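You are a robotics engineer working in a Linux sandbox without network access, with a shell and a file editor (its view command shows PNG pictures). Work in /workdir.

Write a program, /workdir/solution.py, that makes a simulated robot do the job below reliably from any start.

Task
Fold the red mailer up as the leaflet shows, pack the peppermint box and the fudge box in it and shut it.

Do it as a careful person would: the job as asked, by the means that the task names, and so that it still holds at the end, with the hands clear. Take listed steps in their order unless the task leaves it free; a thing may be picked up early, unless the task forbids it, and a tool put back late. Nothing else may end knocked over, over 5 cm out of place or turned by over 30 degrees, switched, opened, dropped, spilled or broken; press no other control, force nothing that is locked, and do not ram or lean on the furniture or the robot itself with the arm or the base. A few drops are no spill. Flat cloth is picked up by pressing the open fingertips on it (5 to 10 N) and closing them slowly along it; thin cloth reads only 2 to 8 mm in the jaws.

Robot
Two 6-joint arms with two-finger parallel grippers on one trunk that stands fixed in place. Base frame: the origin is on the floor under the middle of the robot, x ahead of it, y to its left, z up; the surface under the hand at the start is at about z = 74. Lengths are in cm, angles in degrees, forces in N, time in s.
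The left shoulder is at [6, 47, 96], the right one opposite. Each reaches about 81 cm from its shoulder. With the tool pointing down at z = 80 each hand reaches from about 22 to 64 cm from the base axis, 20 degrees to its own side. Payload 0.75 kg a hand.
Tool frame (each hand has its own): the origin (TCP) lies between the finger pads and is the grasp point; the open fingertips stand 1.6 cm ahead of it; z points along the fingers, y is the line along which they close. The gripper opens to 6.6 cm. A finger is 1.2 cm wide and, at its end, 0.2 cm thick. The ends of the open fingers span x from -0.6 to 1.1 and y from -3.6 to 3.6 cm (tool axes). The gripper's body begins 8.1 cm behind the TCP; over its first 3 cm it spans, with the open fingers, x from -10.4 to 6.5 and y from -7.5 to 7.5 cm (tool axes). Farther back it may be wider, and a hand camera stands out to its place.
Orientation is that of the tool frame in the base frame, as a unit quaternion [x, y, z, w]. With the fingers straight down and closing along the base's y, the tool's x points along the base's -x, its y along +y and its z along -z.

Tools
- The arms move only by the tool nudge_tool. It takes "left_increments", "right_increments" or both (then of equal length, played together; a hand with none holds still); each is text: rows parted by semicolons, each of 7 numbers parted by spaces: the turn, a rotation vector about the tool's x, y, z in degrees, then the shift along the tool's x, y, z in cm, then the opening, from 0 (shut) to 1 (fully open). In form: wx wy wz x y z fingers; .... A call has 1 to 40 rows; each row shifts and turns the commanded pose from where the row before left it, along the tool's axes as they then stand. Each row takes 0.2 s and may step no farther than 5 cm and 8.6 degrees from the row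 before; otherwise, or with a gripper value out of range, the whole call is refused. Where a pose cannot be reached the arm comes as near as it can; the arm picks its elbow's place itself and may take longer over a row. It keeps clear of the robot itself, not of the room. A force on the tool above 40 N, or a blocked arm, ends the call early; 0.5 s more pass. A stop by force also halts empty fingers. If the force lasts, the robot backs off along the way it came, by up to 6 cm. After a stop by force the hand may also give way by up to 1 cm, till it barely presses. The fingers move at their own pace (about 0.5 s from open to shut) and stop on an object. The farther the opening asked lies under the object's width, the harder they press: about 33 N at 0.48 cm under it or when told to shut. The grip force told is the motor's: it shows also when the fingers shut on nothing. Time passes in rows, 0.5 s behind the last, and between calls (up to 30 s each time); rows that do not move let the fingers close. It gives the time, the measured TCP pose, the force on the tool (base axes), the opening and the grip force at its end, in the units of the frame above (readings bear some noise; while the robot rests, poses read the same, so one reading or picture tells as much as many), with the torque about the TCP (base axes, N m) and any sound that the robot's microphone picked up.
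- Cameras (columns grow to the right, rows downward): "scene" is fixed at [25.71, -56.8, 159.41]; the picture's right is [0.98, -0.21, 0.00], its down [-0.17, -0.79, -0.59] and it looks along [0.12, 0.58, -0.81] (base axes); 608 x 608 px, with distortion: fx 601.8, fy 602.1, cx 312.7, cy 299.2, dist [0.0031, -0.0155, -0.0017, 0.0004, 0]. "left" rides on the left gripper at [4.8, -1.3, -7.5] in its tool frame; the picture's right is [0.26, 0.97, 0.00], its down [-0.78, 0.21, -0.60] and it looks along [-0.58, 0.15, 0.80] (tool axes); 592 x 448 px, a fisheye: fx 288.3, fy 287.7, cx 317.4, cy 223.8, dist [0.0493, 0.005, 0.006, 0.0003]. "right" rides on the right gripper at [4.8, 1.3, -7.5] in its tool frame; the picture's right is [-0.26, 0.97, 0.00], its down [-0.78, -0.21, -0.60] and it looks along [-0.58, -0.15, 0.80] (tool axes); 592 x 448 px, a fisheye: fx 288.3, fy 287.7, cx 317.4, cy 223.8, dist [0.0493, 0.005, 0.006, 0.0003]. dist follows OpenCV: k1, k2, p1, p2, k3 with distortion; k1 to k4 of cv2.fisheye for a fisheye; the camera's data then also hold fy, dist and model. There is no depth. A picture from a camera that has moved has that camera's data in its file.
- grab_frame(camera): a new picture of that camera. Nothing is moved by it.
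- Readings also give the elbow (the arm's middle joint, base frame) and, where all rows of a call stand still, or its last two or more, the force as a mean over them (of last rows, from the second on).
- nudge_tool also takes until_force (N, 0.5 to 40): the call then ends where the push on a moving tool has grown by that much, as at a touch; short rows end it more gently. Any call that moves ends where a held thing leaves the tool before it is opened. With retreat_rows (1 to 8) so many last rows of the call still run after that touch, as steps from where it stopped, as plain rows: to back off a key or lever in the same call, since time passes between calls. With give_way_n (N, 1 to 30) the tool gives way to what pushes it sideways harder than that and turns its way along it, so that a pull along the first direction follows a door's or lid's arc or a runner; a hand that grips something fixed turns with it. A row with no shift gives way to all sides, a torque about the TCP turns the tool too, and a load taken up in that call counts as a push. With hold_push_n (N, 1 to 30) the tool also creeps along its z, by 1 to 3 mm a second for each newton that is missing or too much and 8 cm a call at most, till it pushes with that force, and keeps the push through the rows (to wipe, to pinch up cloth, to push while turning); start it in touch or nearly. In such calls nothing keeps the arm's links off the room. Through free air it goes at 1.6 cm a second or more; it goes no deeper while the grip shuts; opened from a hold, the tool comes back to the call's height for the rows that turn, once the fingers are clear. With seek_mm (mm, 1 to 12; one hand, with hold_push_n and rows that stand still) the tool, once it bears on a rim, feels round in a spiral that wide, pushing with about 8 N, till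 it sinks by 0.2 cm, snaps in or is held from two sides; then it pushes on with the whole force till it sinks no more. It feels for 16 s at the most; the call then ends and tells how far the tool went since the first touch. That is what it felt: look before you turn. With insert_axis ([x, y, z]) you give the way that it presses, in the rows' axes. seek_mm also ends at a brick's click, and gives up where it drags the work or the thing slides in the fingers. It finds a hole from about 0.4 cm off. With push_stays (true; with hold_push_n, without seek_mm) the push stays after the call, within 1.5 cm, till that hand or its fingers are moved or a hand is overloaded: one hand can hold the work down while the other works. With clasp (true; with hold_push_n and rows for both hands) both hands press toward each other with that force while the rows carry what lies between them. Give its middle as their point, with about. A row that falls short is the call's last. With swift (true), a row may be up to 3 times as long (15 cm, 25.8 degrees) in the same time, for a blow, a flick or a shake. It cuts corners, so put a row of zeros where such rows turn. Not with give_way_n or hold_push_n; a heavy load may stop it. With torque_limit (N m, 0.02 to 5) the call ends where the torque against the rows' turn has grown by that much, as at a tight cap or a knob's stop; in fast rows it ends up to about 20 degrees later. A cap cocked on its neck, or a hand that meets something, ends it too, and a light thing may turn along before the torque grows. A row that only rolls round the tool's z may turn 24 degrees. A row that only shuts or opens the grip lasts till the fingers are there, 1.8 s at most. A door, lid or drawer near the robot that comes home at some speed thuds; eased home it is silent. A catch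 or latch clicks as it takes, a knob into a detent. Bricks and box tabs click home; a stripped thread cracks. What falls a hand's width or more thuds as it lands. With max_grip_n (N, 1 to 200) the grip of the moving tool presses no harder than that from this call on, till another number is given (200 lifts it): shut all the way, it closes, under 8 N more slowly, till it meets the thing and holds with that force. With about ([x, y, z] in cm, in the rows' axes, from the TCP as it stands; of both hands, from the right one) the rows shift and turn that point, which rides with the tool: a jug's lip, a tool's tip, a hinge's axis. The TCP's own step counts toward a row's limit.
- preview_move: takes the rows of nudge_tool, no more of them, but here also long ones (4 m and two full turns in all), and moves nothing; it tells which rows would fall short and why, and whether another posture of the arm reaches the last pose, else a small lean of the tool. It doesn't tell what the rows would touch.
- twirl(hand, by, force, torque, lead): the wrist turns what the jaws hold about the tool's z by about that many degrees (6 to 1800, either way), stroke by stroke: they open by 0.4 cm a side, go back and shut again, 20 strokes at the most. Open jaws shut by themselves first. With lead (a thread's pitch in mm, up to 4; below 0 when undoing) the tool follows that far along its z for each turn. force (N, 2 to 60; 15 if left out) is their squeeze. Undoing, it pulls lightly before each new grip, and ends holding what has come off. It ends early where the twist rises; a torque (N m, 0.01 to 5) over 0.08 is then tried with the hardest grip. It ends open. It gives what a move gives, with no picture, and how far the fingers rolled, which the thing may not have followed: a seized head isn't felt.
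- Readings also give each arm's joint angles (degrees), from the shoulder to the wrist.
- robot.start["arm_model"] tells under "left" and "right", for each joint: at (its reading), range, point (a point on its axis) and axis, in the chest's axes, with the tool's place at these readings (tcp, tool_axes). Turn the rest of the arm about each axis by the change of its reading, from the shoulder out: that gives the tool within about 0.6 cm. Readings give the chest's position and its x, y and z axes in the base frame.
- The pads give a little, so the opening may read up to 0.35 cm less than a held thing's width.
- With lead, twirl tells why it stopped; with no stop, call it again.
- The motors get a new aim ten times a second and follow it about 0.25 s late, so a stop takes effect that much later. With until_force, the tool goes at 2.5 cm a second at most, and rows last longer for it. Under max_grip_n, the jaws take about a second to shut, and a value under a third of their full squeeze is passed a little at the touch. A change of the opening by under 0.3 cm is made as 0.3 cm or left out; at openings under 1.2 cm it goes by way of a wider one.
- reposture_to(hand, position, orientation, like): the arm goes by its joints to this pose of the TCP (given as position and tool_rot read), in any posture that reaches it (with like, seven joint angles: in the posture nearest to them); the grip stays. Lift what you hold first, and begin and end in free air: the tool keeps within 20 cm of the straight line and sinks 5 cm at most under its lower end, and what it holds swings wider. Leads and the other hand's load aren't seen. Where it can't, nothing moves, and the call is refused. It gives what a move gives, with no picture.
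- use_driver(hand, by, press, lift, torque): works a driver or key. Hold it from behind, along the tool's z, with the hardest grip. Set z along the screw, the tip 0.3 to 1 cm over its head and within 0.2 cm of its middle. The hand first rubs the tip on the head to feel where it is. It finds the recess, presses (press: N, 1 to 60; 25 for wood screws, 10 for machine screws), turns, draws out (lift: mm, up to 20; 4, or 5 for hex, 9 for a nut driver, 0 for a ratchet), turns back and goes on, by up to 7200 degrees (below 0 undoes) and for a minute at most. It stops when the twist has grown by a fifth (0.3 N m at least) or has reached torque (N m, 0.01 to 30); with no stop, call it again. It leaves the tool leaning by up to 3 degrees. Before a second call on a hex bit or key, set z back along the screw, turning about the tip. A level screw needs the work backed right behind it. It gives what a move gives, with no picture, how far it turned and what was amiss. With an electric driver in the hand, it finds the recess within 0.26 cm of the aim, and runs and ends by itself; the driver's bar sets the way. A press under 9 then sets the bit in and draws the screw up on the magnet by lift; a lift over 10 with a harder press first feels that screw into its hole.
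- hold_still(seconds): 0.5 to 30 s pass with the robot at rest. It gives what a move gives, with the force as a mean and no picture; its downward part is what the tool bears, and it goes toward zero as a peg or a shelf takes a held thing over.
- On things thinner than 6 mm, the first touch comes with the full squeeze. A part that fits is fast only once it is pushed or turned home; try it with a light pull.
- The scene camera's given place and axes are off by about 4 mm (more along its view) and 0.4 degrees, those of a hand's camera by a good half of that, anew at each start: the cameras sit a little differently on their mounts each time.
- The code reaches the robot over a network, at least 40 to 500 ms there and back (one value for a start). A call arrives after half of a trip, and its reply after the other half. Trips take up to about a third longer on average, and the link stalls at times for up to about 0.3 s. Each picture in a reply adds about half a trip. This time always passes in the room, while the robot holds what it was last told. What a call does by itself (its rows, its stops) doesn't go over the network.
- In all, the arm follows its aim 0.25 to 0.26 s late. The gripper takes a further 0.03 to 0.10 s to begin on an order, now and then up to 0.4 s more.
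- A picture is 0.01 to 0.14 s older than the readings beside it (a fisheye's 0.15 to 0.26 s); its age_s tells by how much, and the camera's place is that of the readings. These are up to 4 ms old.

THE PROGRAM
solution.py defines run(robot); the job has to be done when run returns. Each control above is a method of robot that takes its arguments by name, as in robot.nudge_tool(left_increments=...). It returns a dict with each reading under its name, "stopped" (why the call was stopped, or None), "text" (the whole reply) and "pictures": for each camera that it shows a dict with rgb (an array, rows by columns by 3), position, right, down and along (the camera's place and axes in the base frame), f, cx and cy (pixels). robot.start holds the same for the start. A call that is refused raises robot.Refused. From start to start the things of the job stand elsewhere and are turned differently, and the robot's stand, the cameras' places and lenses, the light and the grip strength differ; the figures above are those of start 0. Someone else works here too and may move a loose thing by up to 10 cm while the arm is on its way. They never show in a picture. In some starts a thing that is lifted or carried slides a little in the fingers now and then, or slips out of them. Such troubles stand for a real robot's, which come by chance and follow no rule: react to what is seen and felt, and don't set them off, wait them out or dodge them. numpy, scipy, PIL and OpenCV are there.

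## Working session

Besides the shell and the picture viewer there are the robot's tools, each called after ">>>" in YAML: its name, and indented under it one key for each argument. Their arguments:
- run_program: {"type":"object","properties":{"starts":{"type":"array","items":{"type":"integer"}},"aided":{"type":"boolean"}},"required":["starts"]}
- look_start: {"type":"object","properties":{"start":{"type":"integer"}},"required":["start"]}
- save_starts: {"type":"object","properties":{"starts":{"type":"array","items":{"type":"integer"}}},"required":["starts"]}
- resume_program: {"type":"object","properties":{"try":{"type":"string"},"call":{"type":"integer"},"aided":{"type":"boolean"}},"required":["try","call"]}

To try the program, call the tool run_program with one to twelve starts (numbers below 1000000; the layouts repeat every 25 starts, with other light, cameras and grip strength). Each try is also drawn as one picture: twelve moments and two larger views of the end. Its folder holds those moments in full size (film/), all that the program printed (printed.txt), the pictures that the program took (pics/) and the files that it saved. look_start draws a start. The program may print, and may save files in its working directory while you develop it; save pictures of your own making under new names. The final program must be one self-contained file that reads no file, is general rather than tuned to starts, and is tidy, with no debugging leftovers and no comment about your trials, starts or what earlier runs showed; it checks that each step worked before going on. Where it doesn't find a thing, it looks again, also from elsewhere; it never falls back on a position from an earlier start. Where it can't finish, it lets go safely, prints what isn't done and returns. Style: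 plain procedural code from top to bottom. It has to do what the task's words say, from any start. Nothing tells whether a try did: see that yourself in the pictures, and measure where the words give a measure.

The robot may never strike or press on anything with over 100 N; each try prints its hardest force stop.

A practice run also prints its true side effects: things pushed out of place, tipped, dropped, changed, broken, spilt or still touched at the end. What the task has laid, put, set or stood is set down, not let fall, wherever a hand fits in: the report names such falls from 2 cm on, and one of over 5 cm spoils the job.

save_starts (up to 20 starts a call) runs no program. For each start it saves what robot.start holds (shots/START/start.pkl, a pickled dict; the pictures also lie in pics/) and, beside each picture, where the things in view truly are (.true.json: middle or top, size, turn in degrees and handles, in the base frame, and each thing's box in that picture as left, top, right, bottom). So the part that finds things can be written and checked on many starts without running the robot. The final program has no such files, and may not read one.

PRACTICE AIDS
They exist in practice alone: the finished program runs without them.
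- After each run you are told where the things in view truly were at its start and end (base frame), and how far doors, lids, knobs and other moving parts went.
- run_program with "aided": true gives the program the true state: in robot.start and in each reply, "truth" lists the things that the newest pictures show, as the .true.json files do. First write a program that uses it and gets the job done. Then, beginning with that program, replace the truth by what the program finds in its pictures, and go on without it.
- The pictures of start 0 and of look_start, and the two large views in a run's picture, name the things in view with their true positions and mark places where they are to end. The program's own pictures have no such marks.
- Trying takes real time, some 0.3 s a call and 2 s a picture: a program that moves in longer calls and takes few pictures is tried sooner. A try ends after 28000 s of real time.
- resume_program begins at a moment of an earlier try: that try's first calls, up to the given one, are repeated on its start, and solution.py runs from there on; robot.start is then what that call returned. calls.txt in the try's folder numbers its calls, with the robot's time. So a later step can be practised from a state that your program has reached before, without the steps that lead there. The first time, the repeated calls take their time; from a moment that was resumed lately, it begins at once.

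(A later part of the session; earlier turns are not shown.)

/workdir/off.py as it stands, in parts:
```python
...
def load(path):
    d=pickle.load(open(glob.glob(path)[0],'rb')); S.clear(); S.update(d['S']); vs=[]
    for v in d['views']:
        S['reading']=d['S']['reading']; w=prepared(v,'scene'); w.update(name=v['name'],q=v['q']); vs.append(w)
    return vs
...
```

```bash
cd /workdir && cat src/f_fold.py
```

```text
# ---------------------------------------------------------------- folding
def other(hand):
    return HANDS[1 - HANDS.index(hand)]


def riding(name, st, **changed):
    """A stance given on the flat blank, carried along with a panel."""
    R, t = panel_frames({**S['fold'], **changed})[name]
    return R @ st[0] + t, R @ st[1], st[2], R @ st[3]


def back_off(hand, by, opening=0.8):
    """Opens the fingers and draws them back along their length."""
    move(squeeze=200, **{hand: shifted(aimed(hand), 0, opening=opening)})
    move(step=1.2, **{hand: shifted(aimed(hand), -by * aimed(hand)[1][:, 2])})


def hold_down(hand, u, v, lean):
    st = stance([u, v, CARD + 0.1], leaning(hand, lean, 0, 90))
    move(**{hand: shifted(st, 8 * UP)})
    press_down(8, **{hand: st})


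def hold_side(hand):
    """Holds the blank down by a flat side wall, with two spread fingertips so that it cannot turn."""
    st = stance([-0.5, SIDE[hand] * 17.5, CARD + 0.05], leaning(hand, 28, 0, 90), 1)
    move(**{hand: shifted(st, 8 * UP + [0, SIDE[hand] * 2, 0])})
    press_down(12, **{hand: st})


def lift_edge(hand, u, v, radius, R, angle=48):
    """Lifts a flat panel: one fingertip, set on the table, closes onto the cut edge and carries it up."""
    outward = A([0., SIDE[hand], 0])
    finger = np.sign(R[:, 1] @ outward)
    outside = stance(A([u, 0, 0]) + (v + 0.5) * outward, R, 1, finger)
    for attempt in range(3):
        move(**{hand: [shifted(outside, 8 * UP), shifted(outside, 1.5 * UP)]})
        settle(hand, tries=1)
        move(step=0.3, **{hand: shifted(outside, 0.6 * UP)})
        move(step=0.1, **{hand: shifted(outside, -0.2 * UP)})
        state('down', [hand])
        move(squeeze=15, **{hand: shifted(aimed(hand), 0, opening=0)})
        state('closed', [hand])
        start, opening = where(hand)[0], max(S['reading'][hand + '_width'] / (2 * JAW) - 0.2, 0.1)
        arc = []
        for a in np.linspace(0, angle, 13)[1:] * RAD:
            ray = np.cos(a) * outward + np.sin(a) * UP
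            arc.append((start + radius * (ray - outward), R, opening, -8 * ray))
        S['arm'][hand]['opening'] = opening
        move(step=0.16, squeeze=7, **{hand: arc[:7]})
        state('arc', [hand])
        held = S['reading'][hand + '_width'] > 2 * JAW * opening + 0.3
        if held:
            move(step=0.16, **{hand: arc[7:]})
            state('arc', [hand])
        move(squeeze=200, **{hand: shifted(aimed(hand), 0, opening=1)})
        move(step=1, **{hand: shifted(aimed(hand), (radius / 2) * outward)})
        if held:
            return
    raise Trouble('an edge of the blank would not lift')


def fold_back_ear(hand):
    s, ear = SIDE[hand], hand + ' back ear'
    hold_down(other(hand), 8.3, -s * 3, 22)
    lift_edge(hand, 8.3, 14.87, 5.38, leaning(hand, 7))

    def at(angle, r=3.9, opening=0.6):
        point = on_panel(ear, (8.3, s * (EAR + r), 0), **{ear: angle})
        return stance(point, leaning(hand, np.interp(angle, [50, 130], [45, 25])), opening, s)
    move(**{hand: [at(22, 8), at(7, 7)]})
    move(step=0.6, **{hand: [at(9, 5), at(18, 4.2)]})
    for a, b in ((30, 120), (120, 174)):
        move(step=0.6, **{hand: [at(angle) for angle in np.linspace(a, b, 9)]})
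        look('scene'); state('pushed')
    wait(4)
    move(step=0.8, **{hand: [at(angle) for angle in np.linspace(174, 75, 10)]})
    move(**{hand: shifted(aimed(hand), -9 * aimed(hand)[1][:, 2])})
    lift_off(other(hand), by=12)
    S['fold'][ear] = 90
    look('scene'); state('let go')


def ear_grip(hand, angle, lean):
    """The stance that pinches a folded back ear with the back wall at an angle."""
    ear = hand + ' back ear'
    point = on_panel(ear, (8.7, SIDE[hand] * (EAR + 2.7), CARD / 2), back=angle, floor=0, **{ear: 90})
    return stance(point, ry(-lean * RAD) @ leaning(hand, 0))


def raise_back(hand):
    helper = other(hand)
    hold_down(helper, -4.5, SIDE[helper] * 3, 30)
    first = ear_grip(hand, 0, -30)
    move(**{hand: shifted(first, 5 * UP, opening=0.8)})
    move(step=1.2, **{hand: shifted(first, 0, opening=0.8)})
    move(**{hand: first})
    state('pinched')

    def swing(start, end):
        move(step=0.5, **{hand: [ear_grip(hand, angle, angle - 30) for angle in np.linspace(start, end, 19)]})
    swing(0, 85)
    look('scene'); state('raised')
    wait(15)
    swing(85, 46)
    look('scene'); state('back down')
    lift_off(helper, by=12)
    move(**{helper: shifted(front_approach(helper, 42, 7), 0, opening=1)})
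    swing(46, -2)
    views = look(helper)
    tip = max(np.arange(26, 58), key=lambda angle: overlap(views, {**S['fold'], 'floor': angle, 'back': angle}))
    S['fold'].update({'floor': tip, 'back': tip})
    look('scene'); state('tipped %d' % tip)


def carried(st, place):
    """A stance as it will be when the mailer has been taken to another place."""
    R = S['axes'].T @ rz(place[2])
    return S['axes'].T @ (A([*place[:2], S['origin'][2]]) - S['origin']) + R @ st[0], R @ st[1], st[2], R @ st[3]


def carry_to(hand, place):
    """Takes the mailer, held by a wall, to another place just above the table."""
    grip = aimed(hand)
    path = [carried(shifted(grip, 0.4 * UP), key) for key in np.linspace(mailer_place(), place, 6)]
    move(step=0.7, **{hand: path + [shifted(path[-1], -0.4 * UP)]})
    place_mailer(*place)


def front_grip(hand, tip, angle):
    """The stance that pinches the front wall from its top edge."""
    s = SIDE[hand]
    R = tool([np.cos(4 * RAD), -s * np.sin(4 * RAD), 0], [0, 0, s])
    return riding('front', stance((-9.4, s * 1.4, CARD / 2), R), floor=tip, front=angle)


def front_approach(hand, tip, short):
    """The open hand short of the tipped, unfolded front wall, steep enough to clear the robot's platform."""
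    point = on_panel('front', (-9.4 - short, SIDE[hand] * 1.4, CARD / 2), floor=tip, front=0)
    return stance(point, front_grip(hand, 63, 0)[1], 0.75)


def raise_front(hand):
    helper, tip = other(hand), S['fold']['floor']
    move(step=1.2, **{hand: [front_approach(hand, tip, 4), front_approach(hand, tip, 0)]})
    move(**{hand: shifted(aimed(hand), 0, opening=0)})
    look('scene'); state('pinched')
    back_off(helper, 0)
    move(**{helper: [shifted(aimed(helper), 6 * UP), shifted(aimed(helper), [0, SIDE[helper] * 16, 9])]})
    settle(helper, tries=0)

    def carry(*keys):
        move(step=0.6, **{hand: [carried(front_grip(hand, key[0], key[1]), key[2:])
                                 for a, b in zip(keys, keys[1:]) for key in np.linspace(a, b, 6)[1:]]})
        place_mailer(*keys[-1][2:])
    near, there = (30.5, SIDE[hand] * 5, SIDE[hand] * 8 * RAD), (36, SIDE[hand] * 2, SIDE[hand] * 10 * RAD)
    carry((tip - 4, 67 - tip, *mailer_place()), (25, 58, 32, *near[1:]), (8, 95, *near), (2, 125, *near))
    look('scene'); state('front up')
    carry((2, 125, *near), (1, 147, *near))
    look('scene'); state('pressed')
    wait(30)
    look('scene'); state('pressed')
    carry((1, 147, *near), (2, 105, *near), (2, 100, *there), (0, 88, *there))
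    S['fold'].update({'floor': 0, 'front': 88, 'back': 26})
    look('scene'); state('upright')
    point, R = aimed(hand)[:2]
    pad = point - 0.8 * R[:, 2]

    def aside(lean, push):
        turn = rx(-SIDE[hand] * lean * RAD)
        return pad + turn @ (point - pad), turn @ R, 0, -push * UP
    move(squeeze=8, **{hand: [aside(0, 3), aside(26, 3), aside(23, 3)]})
    move(squeeze=200, **{hand: aside(23, 1)})
    look('scene'); state('aside')


def check(hand, *creases):
    """Refits the mailer's place and the named creases to what one hand sees from where it is."""
    settle(hand, tries=0)
    views = look(hand)
    agree = fit_mailer(views, creases)
    belief('fit %.2f' % agree); state('  ', []); keep('check', views)
    return views


def ear_sweep(hand):
    R = leaning(hand, 30, 0, 90)
    return [stance((u, SIDE[hand] * v, 3), R, 0.75, -SIDE[hand]) for u, v in
            ((-8.6, 12.6), (-6.3, 12.6), (-3.6, 12.2), (-2, 10.2), (-1.9, 8), (-2.6, 6.5))]


def fold_front_ear(hand):
    """One finger of the open gripper sweeps the ear round; closing then clamps it against the wall."""
    s = SIDE[hand]
    move(**{hand: shifted(ear_sweep(hand)[0], [3, s * 4, 10], opening=1)})
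    check(hand, 'front', 'back')
    path = ear_sweep(hand)
    move(**{hand: shifted(path[0], [0, s * 2, 4])})
    move(step=1, **{hand: path[0]})
    move(step=0.6, **{hand: path[1:]})
    look('scene'); state('swept')
    move(step=0.4, squeeze=10, **{hand: stance((-5.45, s * 6.5, 3), path[0][1])})
    move(squeeze=200, **{hand: aimed(hand)})
    look('scene'); state('pinched')
    S['fold'][hand + ' front ear'] = 172


def leave_front_ear(hand):
    path = ear_sweep(hand)
    move(step=0.6, **{hand: path[:2:-1]})
    move(**{hand: shifted(aimed(hand), [0, SIDE[hand] * 5, 10], opening=1)})
    S['fold'][hand + ' front ear'] = 100
    look('scene'); state('let go')


def on_side(hand, outer, bend, reach, u=-0.8):
    """A point on the outer face of an inner wall, for angles of the outer wall and of each of the two top creases."""
    return on_panel(hand + ' inner', (u, SIDE[hand] * (16.8 + reach), 0),
                    **{hand + ' outer': outer, hand + ' top': bend, hand + ' inner': bend})


def start_side(hand, u=-2):
    """Goes under a side wall while the mailer is tipped, and bends the wall up until it stays standing."""
    s = SIDE[hand]

    def at(outer, bend, reach, lean):
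        R = ry(-np.interp(outer, [35, 88], [0, 22]) * RAD) @ leaning(hand, lean)
        return stance(on_side(hand, outer, bend, reach, u), R, 0.6, s)
    under = stance([u, s * 22, 0.6], leaning(hand, 45), 0.6, s)
    move(**{hand: [shifted(under, [0, s * 4, 7]), shifted(under, [0, s * 3.5, 0.5])]})
    helper, hinge = other(hand), A([0, -s * SIDE_WALL, 0])
    grip, roll = aimed(helper), rx(s * 5 * RAD)
    move(step=0.3, **{helper: (hinge + roll @ (grip[0] - hinge) + 0.2 * UP, roll @ grip[1], *grip[2:])})
    settle(hand, tries=1)
    move(step=0.6, **{hand: [shifted(under, [0, s * 2, 0]), under]})
    look('scene'); state('under')
    keys = [(8, 4, 4.6, 45), (20, 5, 4.5, 45), (35, 7, 4.4, 45), (55, 8, 4.4, 40), (75, 9, 4.4, 30), (88, 16, 4.4, 20)]
    move(step=0.6, **{hand: at(*keys[0])})
    move(step=0.3, **{helper: grip})
    look('scene'); state('set down')
    for part in (keys[1:3], keys[3:5], keys[5:]):
        move(step=0.6, **{hand: [at(*key) for key in part]})
        look('scene'); state('pushed')
    wait(3)
    move(step=1, **{hand: [at(*key) for key in keys[:1:-1]]})
    move(**{hand: shifted(aimed(hand), [0, s * 4, 7])})
    S['fold'].update({hand + ' outer': 48, hand + ' top': 5, hand + ' inner': 3})
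    look('scene'); state('let go')


def right_back_wall(hand):
    """Pinches a back ear and turns the back wall upright by it."""
    first = ear_grip(hand, S['fold']['back'], max(S['fold']['back'] - 52, -15))
    move(**{hand: shifted(first, -8 * first[1][:, 2], opening=1)})
    check(hand, 'back', hand + ' back ear')
    angle = S['fold']['back']
    first = ear_grip(hand, angle, angle - 52)
    move(step=1.2, **{hand: [shifted(first, -4 * first[1][:, 2], opening=0.8), shifted(first, 0, opening=0.8)]})
    settle(hand, tries=1)
    move(**{hand: first})
    look('scene'); state('ear pinched')
    move(step=0.5, **{hand: [ear_grip(hand, a, a - 52) for a in np.linspace(angle, 91, 13)]})
    S['fold'].update({'back': 90, hand + ' back ear': 90})
    look('scene'); state('back upright')


def wall_grip(hand, height, opening=0.0):
    """The stance that pinches a double side wall, the large camera turned away from the lid."""
    return stance([0, SIDE[hand] * EAR, height], ry(-14 * RAD) @ leaning(hand, 0, 0, 180), opening)


def roll_side(hand):
    """Rolls the inner wall over the ears with one finger."""
    s, R = SIDE[hand], wall_grip(hand, 0)[1]

    def at(outer, top, inner, reach=4.8):
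        point = on_panel(hand + ' inner', (0, s * (16.8 + reach), 0),
                         **{hand + ' outer': outer, hand + ' top': top, hand + ' inner': inner})
        return stance(point, R, 1, s)
    first = at(42, 3, 3)
    move(**{hand: [shifted(first, [0, s * 2.5, 7]), shifted(first, [0, s * 2.5, 0])]})
    for part in (((60, 7, 7), (75, 9, 9), (88, 15, 12), (89, 45, 12), (88, 70, 12), (88, 95, 12)), ((88, 95, 30, 5.1), (88, 95, 48, 5.4)), ((88, 95, 62, 5.5),)):
        move(step=0.6, **{hand: [at(*key) for key in part]})
        look('scene'); state('rolled')


def close_side(hand):
    """The inner finger alone draws the inner wall's foot across the floor; then the outer finger closes in."""
    s, R = SIDE[hand], wall_grip(hand, 0)[1]
    for opening in (0.6, 0.4, 0.3, 0.2, 0):
        move(step=0.25, squeeze=200, **{hand: stance((0, s * min(7.4 + JAW * opening + 1.6 * (opening < 0.5) * (1 - 2 * opening), EAR), 1.2), R, opening)})
        look('scene'); state('drawn %.0f' % S['reading'][hand + '_grip_force'])
    wait(1)
    S['fold'].update({hand + ' outer': 90, hand + ' top': 70, hand + ' inner': 110, hand + ' front ear': 90,
                      hand + ' back ear': 90})
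    look('scene'); state('pinched %.0f %.2f' % (S['reading'][hand + '_grip_force'], S['reading'][hand + '_width']))


def square_walls(hand):
    """While the other hand clamps the first side wall: pushes the front wall upright, then takes the back ear again."""
    s, R = SIDE[hand], leaning(hand, 25, 0, 90)
    back_off(hand, 7)
    S['fold'].update({'front': 83, 'back': 83})
    move(**{hand: stance((-8.5, s * 8, 14), R, 1, -s)})
    check(hand, 'front', 'back')
    before = stance((-8, s * 3.5, 4.5), R, 0.75, -s)
    move(**{hand: before})
    move(step=0.3, **{hand: shifted(before, [2.1, 0, 0])})
    look('scene', hand); state('front pushed')
    move(**{hand: [before, shifted(before, [0, s * 3, 7])]})
    S['fold']['front'] = 90
    right_back_wall(hand)


def seat_side(hand):
    """Strokes the inner wall down so that its tabs enter the slots, then presses on the wall's top till they click."""
    S['clicks'] = 0
    grip = shifted(where(hand), 0)
    for push in (8, 16, 22):
        move(step=0.05, **{hand: pressing(hand, -push * UP)})
        look('scene'); state('pushed %d' % S['clicks'])
    move(**{hand: pressing(hand, 0 * UP)})
    top = A([0.3, where(hand)[0][1] - SIDE[hand] * 0.1, 6.75])
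    move(squeeze=200, **{hand: shifted(aimed(hand), 0, opening=0.5)})
    move(step=1, **{hand: stance(top + 2 * UP, grip[1], 0.5)})
    look('scene'); state('released')
    move(**{hand: stance(top + 2 * UP, grip[1], 0.04)})
    settle(hand, tries=2)
    move(step=0.15, **{hand: stance(top - 0.1 * UP, grip[1], 0.04)})
    look('scene'); state('on top')
    for push in (10, 20):
        move(step=0.05, **{hand: pressing(hand, -push * UP)})
        look('scene'); state('pressed %d' % S['clicks'])
    lift_off(hand)
    S['fold'].update({hand + ' top': 85, hand + ' inner': 95})
    look('scene'); state('off')
```

```bash
cd /workdir && cat src/g_shut.py src/dev.py exp.py off.py mk.sh lg.sh; nproc; free -g
```

```text
# ---------------------------------------------------------------- shutting
def wall_hold(hand, opening=0.0):
    """The stance that holds the box by a side wall, clear of the lid's wings and flap."""
    return stance([-1.2, SIDE[hand] * EAR, 4], ry(-34 * RAD) @ leaning(hand, 0, 0, 180), opening)


def take_wall(hand):
    grip = wall_hold(hand, 0.6)
    move(**{hand: shifted(grip, -6 * grip[1][:, 2])})
    move(step=1.2, **{hand: grip})
    settle(hand, tries=1)
    move(**{hand: wall_hold(hand)})
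    look('scene'); state('wall held')


def flap_grip(hand, angle, lid=0):
    """The stance that pinches the tuck flap from the side."""
    s = SIDE[hand]
    R = tool((-np.sin(25 * RAD), -s * np.cos(25 * RAD), 0), (0, 0, s))
    return riding('flap', stance((26, s * 6.4, CARD / 2), R), flap=angle, lid=lid)


def fold_flap(hand):
    first = flap_grip(hand, 0)
    move(**{hand: shifted(first, -9 * first[1][:, 2], opening=1)})
    check(hand, 'lid', 'flap')
    move(step=1.2, **{hand: shifted(first, 0, opening=0.8)})
    settle(hand, tries=1)
    move(**{hand: first})
    look('scene'); state('flap pinched')
    for a, b in ((0, 60), (60, 110), (110, 142)):
        move(step=0.5, **{hand: [flap_grip(hand, angle) for angle in np.linspace(a, b, 9)[1:]]})
        look('scene'); state('turned')
    wait(15)
    move(step=0.5, **{hand: [flap_grip(hand, angle) for angle in np.linspace(142, 80, 9)[1:]]})
    back_off(hand, 8, 0.6)
    S['fold']['flap'] = 80
    look('scene'); state('let go')


def wing_sweep(hand):
    R = leaning(hand, 58, 0, 90)
    return [stance((u, SIDE[hand] * v, 11.8), R, 0.9, SIDE[hand]) for u, v in
            ((8.6, 12.8), (5.9, 12.8), (3.2, 12.2), (1.7, 10), (1.6, 7.5), (2.5, 5.6))]


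def fold_wing(hand):
    """One finger sweeps the wing round; closing then clamps it against the lid."""
    s, path = SIDE[hand], wing_sweep(hand)
    move(**{hand: [shifted(path[2], [0, s * 9, 4]), shifted(path[0], [0, s * 6, 3])]})
    move(step=1.2, **{hand: path[0]})
    move(step=0.6, **{hand: path[1:4]})
    look('scene'); state('swept')
    move(step=0.6, **{hand: path[4:]})
    look('scene'); state('swept')
    move(step=0.4, squeeze=10, **{hand: stance((5.45, s * 5.2, 11.8), path[0][1])})
    move(squeeze=200, **{hand: aimed(hand)})
    look('scene'); state('pinched')
    wait(3)
    move(step=0.6, **{hand: path[:2:-1]})
    move(**{hand: shifted(aimed(hand), [0, s * 8, 4])})
    S['fold'][hand + ' wing'] = 97
    look('scene'); state('let go')


def ridge_grip(hand, lid, flap=112, gap=3.5, press=0):
    """The stance with the front fingertip on the flap and the rear one behind the lid, either side of their crease."""
    R = ry(-max(lid - 25, -15) * RAD) @ leaning(hand, 25, 0, -90)
    point = on_panel('flap', (26.2, SIDE[hand] * 1.5, -0.1), lid=lid, flap=flap)
    return stance(point, R, gap / (2 * JAW), -SIDE[hand], -press * UP)


def tuck_in(hand):
    """Squeezes lid and flap together at their crease, swings the flap in behind the front wall and lets it go."""
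    first = ridge_grip(hand, 0, S['fold']['flap'], 5.6)
    move(**{hand: [shifted(first, [-4, SIDE[hand] * 3, 6]), shifted(first, 3 * UP)]})
    move(step=0.5, **{hand: [first, ridge_grip(hand, 2, 95, 5), ridge_grip(hand, 6, 105, 4.4, 2)]})
    look('scene'); state('on flap')
    move(step=0.3, **{hand: ridge_grip(hand, 10, 110, 3.9, 3)})

    def squeezed(lid):
        return shifted(ridge_grip(hand, lid), 0, -4 * UP, 0)
    move(squeeze=10, **{hand: squeezed(10)})
    look('scene'); state('squeezed')
    for a, b in ((10, 30), (30, 50), (50, 60), (60, 69)):
        move(step=0.4, **{hand: [squeezed(lid) for lid in np.linspace(a, b, 5)[1:]]})
        look('scene'); state('swung')

    def on_lid(lid, lean, push=3):
        R = ry(-lean * RAD) @ leaning(hand, 25, 0, -90)
        return stance(on_panel('lid', (20.4, SIDE[hand] * 1.5, -0.1), lid=lid), R, 0.85, SIDE[hand], -push * UP)
    S['arm'][hand]['opening'] = S['reading'][hand + '_width'] / (2 * JAW)
    move(step=0.3, squeeze=200, **{hand: on_lid(70, 44)})
    look('scene'); state('opened')
    for key in ((78, 38), (85, 32), (90, 28, 5), (90, 28, 12)):
        move(step=0.3, **{hand: on_lid(*key)})
        look('scene'); state('pressed')
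    wait(3)
    lift_off(hand, by=8)
    look('scene'); state('off')
    wait(20)
    look('scene'); state('later')
import os, pickle, glob, time
SH={'red mailer front wall':'F','red mailer back wall':'B','red mailer lid':'L','red mailer tuck flap':'T'}
for s_,a_ in(('left','l'),('right','r')):
    for n_,b_ in (('front ear','fe'),('back ear','be'),('outer wall','o'),('wall top','t'),('inner wall','i'),('lid wing','w')): SH[f'red mailer {s_} {n_}']=a_+b_
np.set_printoptions(precision=2,suppress=True,linewidth=200)
def note(*a):
    with open('log.txt','a') as f: print(*a,file=f)
def note_heard(reply):
    if reply.get('heard'): note('HEARD',S['robot'].n,reply['heard'])
def state(tag,hands=HANDS):
    s=''
    for t in sorted(S['reading'].get('truth',[]),key=lambda t:SH.get(t['name'],'')):
        if t['name']=='red mailer':
            p=S['axes'].T@(A(t['centre'])-S['origin']); s=f"M({p[0]:.1f},{p[1]:.1f},{p[2]:.1f},y{t['yaw']+90-mailer_place()[2]/RAD:.0f},t{t['tilt']:.0f}) "+s
        elif t['name'] in SH and abs(t['now'])>0.9 and not (S.get('quiet') and SH[t['name']][-1] in 'eoti'): s+=f"{SH[t['name']]}={t['now']:.0f} "
    for h in hands:
        p=where(h)[0]; e=p-aimed(h)[0]; f=S['axes'].T@A(S['reading'][h+'_wrist_force'])
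        s+=f"|{h[0]} {p[0]:.1f},{p[1]:.1f},{p[2]:.1f} e{e[0]:.1f},{e[1]:.1f},{e[2]:.1f} f{np.linalg.norm(f):.0f} "
        if S['arm'][h]['opening']<0.05 and S['reading'][h+'_width']>0.05 or abs(S['arm'][h]['opening']*6.6-S['reading'][h+'_width'])>.2: s+=f"w{S['reading'][h+'_width']:.2f} "
    note(tag,s)
class Counter:
    def __init__(self,robot,n): self.r=robot; self.n=n; self.start=robot.start; self.Refused=robot.Refused
    def __getattr__(self,k):
        def f(**kw):
            self.n+=1; return getattr(self.r,k)(**kw)
        return f
def stages(robot,steps):
    first=0
    if robot.start['clock']>0:
        t0=robot.start['clock']; me=os.getcwd().split('_')[-1]; best=None
        for f in sorted(glob.glob('/workdir/runs/*_%s/ck_*.pkl'%me))[::-1]:
            dt=abs(float(f.split('ck_')[1][:-4])-t0)
            if dt>4: continue
            c=pickle.load(open(f,'rb')); dp=sum(np.linalg.norm(A(c['S']['reading'][h+'_position'])-robot.start[h+'_position']) for h in HANDS)
            if dp<2 and (best is None or dp+0.2*dt<best[0]-1e-6): best=(dp+0.2*dt,f,c)
        if best is None: raise SystemExit('no checkpoint')
        d=best[2]; note('from',best[1][14:],'%.2f'%best[0]); d['S']['reading'].update({k:v for k,v in robot.start.items() if k!='pictures'})
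        S.update(d['S']); S['robot']=Counter(robot,d['n']); first=[s.__name__ for s in steps].index(d['name'])+1
    else: set_up(Counter(robot,0))
    for s in steps[first:]:
        try: s()
        except Trouble as e: note('TROUBLE',e); return
        wait(0.5); S['reading'].pop('pictures',None)
        pickle.dump(dict(S={k:v for k,v in S.items() if k!='robot'},n=S['robot'].n,name=s.__name__),open('ck_%.1f.pkl'%S['reading']['clock'],'wb'))
        state('== %s done, call %d, t=%.0f'%(s.__name__,S['robot'].n,S['reading']['clock']))

MY={'front':'F','back':'B','lid':'L','flap':'T'}
for s_,a_ in(('left','l'),('right','r')):
    for n_,b_ in (('front ear','fe'),('back ear','be'),('outer','o'),('top','t'),('inner','i'),('wing','w')): MY[f'{s_} {n_}']=a_+b_
def belief(tag):
    note(tag,'place',mailer_place()/[1,1,RAD],' '.join(f'{MY[k]}={v:.0f}' for k,v in S['fold'].items() if abs(v)>0.9))
def true_fold():
    inv={v:k for k,v in MY.items()}
    return {inv[SH[t['name']]]:t['now'] for t in S['reading'].get('truth',[]) if t['name'] in SH}
def overlay(view,name=None):
    im=np.ascontiguousarray(view['rgb'][...,::-1]); p,R=camera_at_mailer(view)
    for q in pixels(view,(rim_points(S['fold'])[0]-p)@R):
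        if np.all(np.abs(q)<2000): cv2.circle(im,(int(round(q[0])),int(round(q[1]))),0,(0,255,255),-1)
    for q in (view['edges'][1] if 'edges' in view else []): cv2.circle(im,(int(round(q[0])),int(round(q[1]))),1,(255,80,0),-1)
    if name: cv2.imwrite(name,im)
    return im
def keep(tag,views):
    pickle.dump(dict(S={k:v for k,v in S.items() if k!='robot'},views=[{k:v for k,v in w.items() if k not in('red','light','votes')} for w in views]),open('v_%s_%.0f.pkl'%(tag.replace(' ','_'),S['reading']['clock']),'wb'))
STD=set(['heard','clock','stopped','text','pictures','truth','chest position','chest axes'])
def note_call(reply,rows):
    odd={k:v for k,v in reply.items() if k not in STD and not any(k.startswith(h+'_') or k.startswith(h+' joints allow') for h in HANDS)}
    with open('calls_log.txt','a') as f:
        print(S['robot'].n,'%.0f'%reply['clock'],{h[0]:len(r) for h,r in rows.items()},*[np.round((joints_for(h,*S['arm'][h]['sent'])-read_joints(h))/RAD,1) for h in HANDS],odd or '',file=f)
    if odd: note('ODD',S['robot'].n,odd)
def first_drag():
    x,y,a=mailer_place()
    bring_to(A([31.2,-4,-2*RAD]),8.5,12.3)
def ear1(): fold_back_ear('left')
def ear2(): fold_back_ear('right')
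def back1():
    locate(2,['left back ear','right back ear'])
    raise_back('right')
def front1(): raise_front('left')
def ear3(): fold_front_ear('right')
def back2():
    back_off('left',7)
    right_back_wall('left')
def side1():
    leave_front_ear('right')
    check('right','front','back','right front ear','right back ear')
    start_side('right')
def roll1(): roll_side('right'); close_side('right')
def square(): square_walls('left')
def seat1(): seat_side('right')
def ear4():
    move(right=[wall_grip('right',9,.8),wall_grip('right',3,.8)])
    move(right=wall_grip('right',3))
    look('scene'); state('held')
    back_off('left',7)
    move(left=shifted(aimed('left'),[0,6,6]))
    carry_to('right',A([38,-2,-9*RAD]))
    S['fold']['left back ear']=95
    fold_front_ear('left')
    wait(3)
    leave_front_ear('left')
def side2():
    check('left','left front ear','left back ear')
    start_side('left')
def roll2(): roll_side('left')
def close2(): close_side('left')
def seat2(): seat_side('left')
def hold3():
    S['quiet']=1
    move(left=shifted(aimed('left'),[0,8,6]))
    carry_to('right',A([39.5,0,0]))
    back_off('right',9)
    move(right=shifted(aimed('right'),[-3,-3,3]))
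    move(right=shifted(wall_hold('right',1),[-4,-1,9]))
    check('right','front','back','lid')
    take_wall('right')
def flap(): fold_flap('left')
def wing1(): fold_wing('left')
def wing2():
    take_wall('left')
    back_off('right',8)
    move(right=shifted(aimed('right'),[0,-8,0]))
    fold_wing('right')
def free():
    carry_to('left',A([37,0,0]))
    back_off('left',8)
    move(left=shifted(aimed('left'),[0,8,3]))
    check('right','lid','flap','left wing','right wing')
def tuck(): tuck_in('left')
def run(robot): stages(robot,[survey,first_drag,ear1,ear2,back1,front1,ear3,back2,side1,roll1,square,seat1,ear4,side2,roll2,close2,seat2,hold3,flap,wing1,wing2,free,tuck])
import pickle,glob,json
from solution import *
import solution
def load(path):
    d=pickle.load(open(glob.glob(path)[0],'rb')); S.clear(); S.update(d['S']); vs=[]
    for v in d['views']:
        S['reading']=d['S']['reading']; w=prepared(v,'scene'); w.update(name=v['name'],q=v['q']); vs.append(w)
    return vs
def true_place(n):
    T={t['name']:t for t in json.load(open(f'/workdir/shots/{n}/pics/000_scene.true.json'))['things']}
    c=A(T['red mailer']['centre'][:2]); P=[];Q=[]
    inv={v:k for k,v in MY.items()}
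    for k,t in T.items():
        if 'handles' in t and 'flap' not in k:
            nm=inv[SH[k]]; s=SIDE[nm.split()[0]]
            Q.append((0,s*22.23) if 'inner' in nm else (18.63,s*13.3) if 'wing' in nm else (8.28 if 'back' in nm else -8.28,s*13.94)); P.append(t['handles'][0][:2])
    P=A(P)-c;Q=A(Q); a=np.arctan2((Q[:,0]*P[:,1]-Q[:,1]*P[:,0]).sum(),(P*Q).sum())
    return A([*c,a])

# ---- gripper clearance checker (tool axes, origin at the mid tip)
def _box(x0,x1,y0,y1,d0,d1,h=0.7):
    g=np.stack(np.meshgrid(*[np.linspace(a,b,int(abs(b-a)/h)+2) for a,b in((x0,x1),(y0,y1),(-d0,-d1))]),-1).reshape(-1,3)
    return g
def grip_points(o):
    P=[];N=[]
    for f in(1,-1):
        for d in np.arange(0,9.7,0.25):
            w=min(0.5+0.315*d,2.85);t=min(0.2+0.4*d,2.4)
            for x in np.linspace(-w,w,int(2*w/0.3)+2):
                for y in np.linspace(0,t,int(t/0.3)+2): P.append((x,f*(JAW*o+y),-d));N.append('f%+d'%f)
    for n,b in(('rail',(-3,3,-7.5,7.5,9.7,12.7)),('body',(-3,3,-4,4,12.7,22)),('cam',(3,6.5,-3,3,9,12.5)),('big',(-10.4,-3,-2.5,2.5,10,15))):
        g=_box(*b);P+=list(g);N+=[n]*len(g)
    return A(P),A(N)
_GP={}
def clear(hand,st,lim=0.8,**changed):
    o=round(st[2],2)
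    if o not in _GP:_GP[o]=grip_points(o)
    L,N=_GP[o];P=L@st[1].T+st[0];out=[]
    fr=panel_frames({**S['fold'],**changed})
    for name in PANELS:
        R,t=fr[name];Q=(P-t)@R;dz=np.abs(Q[:,2]-.15)-.15;i=np.flatnonzero(dz<lim)
        if not len(i):continue
        poly=A(PANELS[name][3]);a=poly;b=np.roll(poly,-1,0);e=b-a;q=Q[i,:2][:,None]-a
        tt=np.clip((q*e).sum(-1)/(e*e).sum(-1),0,1);de=np.linalg.norm(q-tt[...,None]*e,axis=-1).min(1)
        cr=e[:,0]*q[...,1]-e[:,1]*q[...,0];ins=(cr>=0).all(1)|(cr<=0).all(1)
        d=np.where(ins,dz[i],np.hypot(de,np.maximum(dz[i],0)))
        if d.min()<lim:
            j=i[d<max(d.min(),0)+0.03];k=j[np.argmin(L[j,2])]
            out.append('%s %.1f(%s d%.1f)'%(MY.get(name,name),d.min(),N[k],-L[k,2]))
    k=P[:,2].argmin()
    if P[k,2]<lim:out.append('table %.1f(%s d%.1f)'%(P[k,2],N[k],-L[k,2]))
    B=P@S['axes'].T+S['origin'];m=np.maximum(B[:,0]-17,B[:,2]-83)
    if m.min()<2:out.append('platform %.1f(%s)'%(m.min(),N[m.argmin()]))
    try:
        R=S['axes']@st[1];q=np.round(joints_for(hand,S['origin']+S['axes']@st[0]-TIP*R[:,2],R)/RAD).astype(int)
        bad=np.any(q*RAD<LOWEST)or np.any(q*RAD>HIGHEST)
        out.append('q'+str(q.tolist())+(' BAD' if bad else ''))
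    except Trouble: out.append('UNREACHABLE')
    return '; '.join(out)
def pts(st):
    o=round(st[2],2)
    if o not in _GP:_GP[o]=grip_points(o)
    return _GP[o][0][::5]@st[1].T+st[0]
def apart(a,b):
    from scipy.spatial import cKDTree
    return cKDTree(pts(a)).query(pts(b))[0].min()
def margin(hand,st,skip=1.5,body=2.3,fold=None,stride=3):
    """least clearance of all but the tip; also joint check"""
    o=round(st[2],2)
    if o not in _GP:_GP[o]=grip_points(o)
    L,N=_GP[o];L=L[::stride];L=L[L[:,2]<-skip];P=L@st[1].T+st[0]
    best=min((P[:,2]-np.where(L[:,2]<-8.9,body,0)).min(),3)
    B=P@S['axes'].T+S['origin'];best=min(best,np.maximum(B[:,0]-17,B[:,2]-83).min()-1)
    fr=panel_frames({**S['fold'],**(fold or {})})
    for name in PANELS:
        R,t=fr[name];Q=(P-t)@R;dz=np.abs(Q[:,2]-.15)-.15;i=np.flatnonzero(dz<best)
        if not len(i):continue
        poly=A(PANELS[name][3]);a=poly;b=np.roll(poly,-1,0);e=b-a;q=Q[i,:2][:,None]-a
        tt=np.clip((q*e).sum(-1)/(e*e).sum(-1),0,1);de=np.linalg.norm(q-tt[...,None]*e,axis=-1).min(1)
        cr=e[:,0]*q[...,1]-e[:,1]*q[...,0];ins=(cr>=0).all(1)|(cr<=0).all(1)
        best=min(best,np.where(ins,dz[i],np.hypot(de,np.maximum(dz[i],0))).min())
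    return best
def joints(hand,st):
    try:
        R=S['axes']@st[1];q=joints_for(hand,S['origin']+S['axes']@st[0]-TIP*R[:,2],R)
    except Trouble: return None
    if np.any(q<LOWEST+.1)or np.any(q>HIGHEST-.05) or q[4]<15*RAD: return None
    return np.round(q/RAD).astype(int)
#!/bin/bash
cd /workdir; cat src/[a-z]_*.py src/dev.py $1 > solution.py; python3 -c "import solution"
#!/bin/bash
cd /workdir; n=$(ls runs | tail -1 | cut -c1-3); for d in runs/${n}_*; do echo "# $d"; cat $d/log.txt; done
2
               total        used        free      shared  buff/cache   available
Mem:               3           0           3           0           0           3
Swap:              0           0           0
```

```bash
cd /workdir; ./lg.sh | cut -c1-170; ls runs/059_start7 runs/059_start7/pics | head -60; tail -5 runs/059_start7/calls.txt
```

```text
# runs/059_start7
from 058_start7/ck_935.3.pkl 0.02
fit 0.88 place [36.88 -0.26  0.14] F=92 B=89 T=77 lfe=90 lbe=90 lw=97 lo=90 lt=85 li=95 rfe=90 rbe=90 rw=98 ro=90 rt=85 ri=95
   M(0.1,-0.1,0.1,y-0,t0) F=90 L=-1 T=79 lw=101 rw=101 
== free done, call 493, t=947 M(0.1,-0.1,0.1,y-0,t0) F=90 L=-1 T=79 lw=101 rw=101 |l -5.4,17.7,14.1 e0.1,-0.1,0.4 f13 |r 7.3,-17.6,16.1 e-0.1,-0.1,0.3 f9 
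on flap M(0.1,-0.2,0.1,y-0,t0) B=90 F=90 L=4 T=110 lw=101 rw=101 |l 3.8,1.5,16.0 e-0.0,0.0,-0.0 f26 |r 7.3,-17.6,16.2 e-0.1,-0.1,0.4 f6 
squeezed M(0.0,-0.1,0.2,y-0,t0) B=91 F=90 L=7 T=115 lw=101 rw=101 |l 2.8,1.7,15.4 e-0.1,0.2,-0.1 f1 w3.67 |r 7.3,-17.6,16.2 e-0.1,-0.1,0.4 f5 
swung M(0.0,-0.1,0.2,y-0,t0) B=91 F=90 L=26 T=115 lw=101 rw=101 |l -0.0,1.7,14.0 e-0.0,0.2,0.1 f16 w3.61 |r 7.4,-17.6,16.3 e-0.1,-0.1,0.5 f4 
swung M(0.1,-0.2,0.2,y-0,t0) B=91 F=90 L=48 T=115 lw=101 rw=101 |l -2.3,1.6,11.6 e-0.1,0.1,0.1 f15 w3.51 |r 7.4,-17.7,16.3 e-0.1,-0.1,0.5 f5 
swung M(0.6,-0.1,0.1,y1,t0) B=91 F=90 L=61 T=115 lw=101 rw=101 |l -2.9,1.6,9.8 e0.1,0.1,-0.3 f6 w3.22 |r 7.4,-17.7,16.4 e-0.1,-0.1,0.6 f3 
swung M(0.7,-0.2,0.2,y1,t0) B=91 F=90 L=71 T=115 lw=101 rw=101 |l -3.4,1.6,8.4 e0.1,0.1,-0.3 f6 w3.07 |r 7.4,-17.6,16.4 e-0.1,-0.1,0.6 f3 
opened M(0.8,-0.3,0.5,y1,t3) B=91 F=89 L=62 T=106 lw=101 rw=101 |l -3.4,1.5,8.7 e0.6,-0.0,0.9 f13 |r 7.4,-17.6,16.4 e-0.1,-0.1,0.6 f3 
pressed M(0.7,-0.4,0.8,y1,t7) B=91 F=87 L=66 T=102 lw=101 rw=101 |l -3.8,1.3,8.5 e0.8,-0.2,1.6 f6 |r 7.4,-17.6,16.4 e-0.1,-0.1,0.6 f3 
pressed M(0.6,-0.5,1.0,y1,t9) B=91 F=86 L=70 T=101 lw=101 rw=101 |l -3.9,1.2,8.2 e1.0,-0.3,2.1 f13 |r 7.4,-17.6,16.5 e-0.1,-0.1,0.7 f2 
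pressed M(0.6,-0.7,1.3,y1,t12) B=91 F=86 L=76 T=98 lw=101 rw=101 |l -4.2,1.0,7.9 e0.9,-0.5,2.3 f30 |r 7.4,-17.6,16.5 e-0.1,-0.1,0.7 f2 
pressed M(0.2,-0.7,2.5,y1,t25) B=91 F=86 L=91 T=88 lw=101 rw=101 |l -5.0,0.9,7.5 e0.1,-0.6,1.9 f30 |r 7.4,-17.6,16.5 e-0.1,-0.1,0.7 f2 
off M(-1.4,0.2,0.1,y12,t0) B=91 F=89 L=84 T=94 lw=101 rw=101 |l -5.2,1.0,15.3 e0.1,0.1,0.2 f8 |r 7.4,-17.6,16.6 e-0.1,-0.1,0.8 f2 
later M(-1.4,0.2,0.1,y12,t0) B=91 F=89 L=84 T=94 lw=101 rw=101 |l -5.0,0.8,16.1 e0.3,-0.0,1.0 f6 |r 7.4,-17.6,16.6 e-0.1,-0.1,0.8 f1 
== tuck done, call 537, t=1031 M(-1.4,0.2,0.1,y12,t0) B=91 F=89 L=84 T=94 lw=101 rw=101 |l -5.0,0.8,16.1 e0.3,-0.0,1.0 f5 |r 7.4,-17.6,16.6 e-0.1,-0.1,0.8 f2 
runs/059_start7:
calls.txt
calls_log.txt
ck_1030.7.pkl
ck_946.6.pkl
film
film.png
log.txt
pics
printed.txt
solution.py
v_check_945.pkl

runs/059_start7/pics:
556_right.json
556_right.png
561_scene.json
561_scene.png
565_scene.json
565_scene.png
568_scene.json
568_scene.png
571_scene.json
571_scene.png
574_scene.json
574_scene.png
577_scene.json
577_scene.png
580_scene.json
580_scene.png
583_scene.json
583_scene.png
586_scene.json
586_scene.png
589_scene.json
589_scene.png
592_scene.json
592_scene.png
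597_scene.json
597_scene.png
600_scene.json
600_scene.png
533 1007.0 s grab_frame
534 1027.8 s hold_still
535 1029.1 s hold_still
536 1029.3 s grab_frame
537 1030.7 s hold_still
```

View /workdir/start0/pics/000_scene.png

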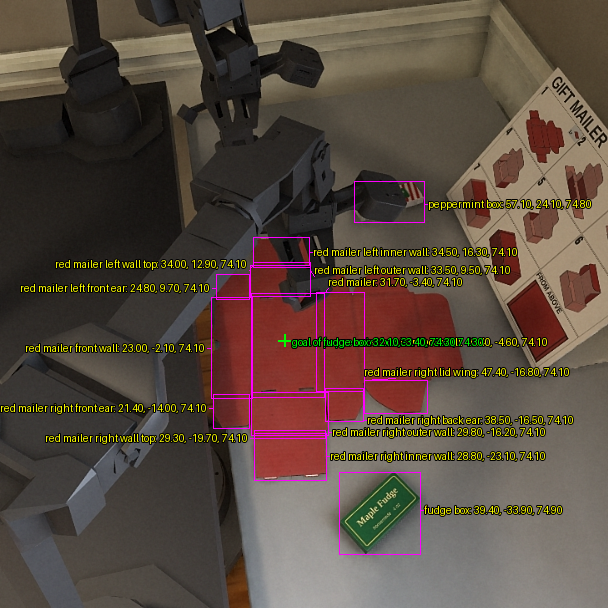

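```bash
cd /workdir && python3 -c "
import cv2,numpy as np
ims=[cv2.imread('runs/059_start7/pics/%d_scene.png'%n) for n in (580,583,592,600)]
cv2.imwrite('/tmp/a.png',np.vstack([np.hstack(ims[:2]),np.hstack(ims[2:])]))
"; cat runs/059_start7/printed.txt | head -30; python3 -c "
import json
T=json.load(open('/workdir/shots/7/pics/000_scene.true.json'))['things']
for t in T: print({k:v for k,v in t.items() if k not in('box',)})
" | cut -c1-330 | head -30
```

```text
{'name': 'red mailer', 'centre': [35.3, -4.2, 74.1], 'size': [19.6, 11.3, 0.3], 'yaw': -81.0, 'tilt': 0, 'foot_top_z': [74.0, 74.3]}
{'name': 'peppermint box', 'centre': [45.3, 26.8, 74.8], 'size': [13.5, 4.8, 1.7], 'yaw': -57.0, 'tilt': 0, 'foot_top_z': [74.0, 75.7]}
{'name': 'red mailer inside', 'top': [35.7, -4.2, 74.3], 'size': [15.2, 8.6], 'yaw': -81.0}
{'name': 'fudge box', 'centre': [53.4, -30.3, 74.9], 'size': [10.5, 5.2, 1.8], 'yaw': 10.0, 'tilt': 0, 'foot_top_z': [74.0, 75.8]}
{'name': 'red mailer right wall top', 'centre': [38.0, -20.5, 74.1], 'moves': 'turns', 'axis': [-0.99, -0.16, 0.0], 'pivot': [37.9, -20.1, 74.1], 'now': 0.0, 'shut_open': [90.0, 0.0]}
{'name': 'red mailer right inner wall', 'centre': [38.6, -23.9, 74.1], 'handles': [[38.9, -26.2, 74.1]], 'moves': 'turns', 'axis': [-0.99, -0.16, 0.0], 'pivot': [38.0, -20.8, 74.1], 'now': 0.0, 'shut_open': [90.0, 0.0]}
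{'name': 'red mailer right outer wall', 'centre': [37.4, -17.1, 74.1], 'moves': 'turns', 'axis': [-0.99, -0.16, 0.0], 'pivot': [36.9, -13.9, 74.1], 'now': -0.0, 'shut_open': [90.0, 0.0]}
{'name': 'red mailer right front ear', 'centre': [28.7, -17.5, 74.1], 'handles': [[29.4, -19.3, 74.1]], 'moves': 'turns', 'axis': [-0.99, -0.16, 0.0], 'pivot': [28.1, -15.0, 74.1], 'now': -0.0, 'shut_open': [90.0, 0.0]}
{'name': 'red mailer right back ear', 'centre': [45.8, -14.7, 74.1], 'handles': [[45.7, -16.6, 74.1]], 'moves': 'turns', 'axis': [-0.99, -0.16, 0.0], 'pivot': [45.6, -12.1, 74.1], 'now': 0.0, 'shut_open': [90.0, 0.0]}
{'name': 'red mailer left front ear', 'centre': [24.8, 6.2, 74.1], 'handles': [[24.9, 8.2, 74.1]], 'moves': 'turns', 'axis': [0.99, 0.16, 0.0], 'pivot': [25.0, 3.7, 74.1], 'now': -0.0, 'shut_open': [90.0, 0.0]}
{'name': 'red mailer left wall top', 'centre': [32.6, 12.0, 74.1], 'moves': 'turns', 'axis': [0.99, 0.16, 0.0], 'pivot': [32.7, 11.7, 74.1], 'now': 0.0, 'shut_open': [90.0, 0.0]}
{'name': 'red mailer left outer wall', 'centre': [33.2, 8.6, 74.1], 'moves': 'turns', 'axis': [0.99, 0.16, 0.0], 'pivot': [33.7, 5.5, 74.1], 'now': -0.0, 'shut_open': [90.0, 0.0]}
{'name': 'red mailer left inner wall', 'centre': [32.0, 15.4, 74.1], 'handles': [[31.7, 17.7, 74.1]], 'moves': 'turns', 'axis': [0.99, 0.16, 0.0], 'pivot': [32.6, 12.4, 74.1], 'now': 0.0, 'shut_open': [90.0, 0.0]}
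{'name': 'red mailer front wall', 'centre': [26.6, -5.7, 74.1], 'moves': 'turns', 'axis': [-0.16, 0.99, 0.0], 'pivot': [29.7, -5.2, 74.1], 'now': 0.0, 'shut_open': [90.0, 0.0]}
{'name': 'red mailer left back ear', 'centre': [41.9, 9.0, 74.1], 'handles': [[41.2, 10.9, 74.1]], 'moves': 'turns', 'axis': [0.99, 0.16, 0.0], 'pivot': [42.5, 6.6, 74.1], 'now': 0.0, 'shut_open': [90.0, 0.0]}
{'name': 'red mailer back wall', 'centre': [44.0, -2.8, 74.1], 'moves': 'turns', 'axis': [0.16, -0.99, 0.0], 'pivot': [40.9, -3.3, 74.1], 'now': -0.0, 'shut_open': [90.0, 0.0]}
```

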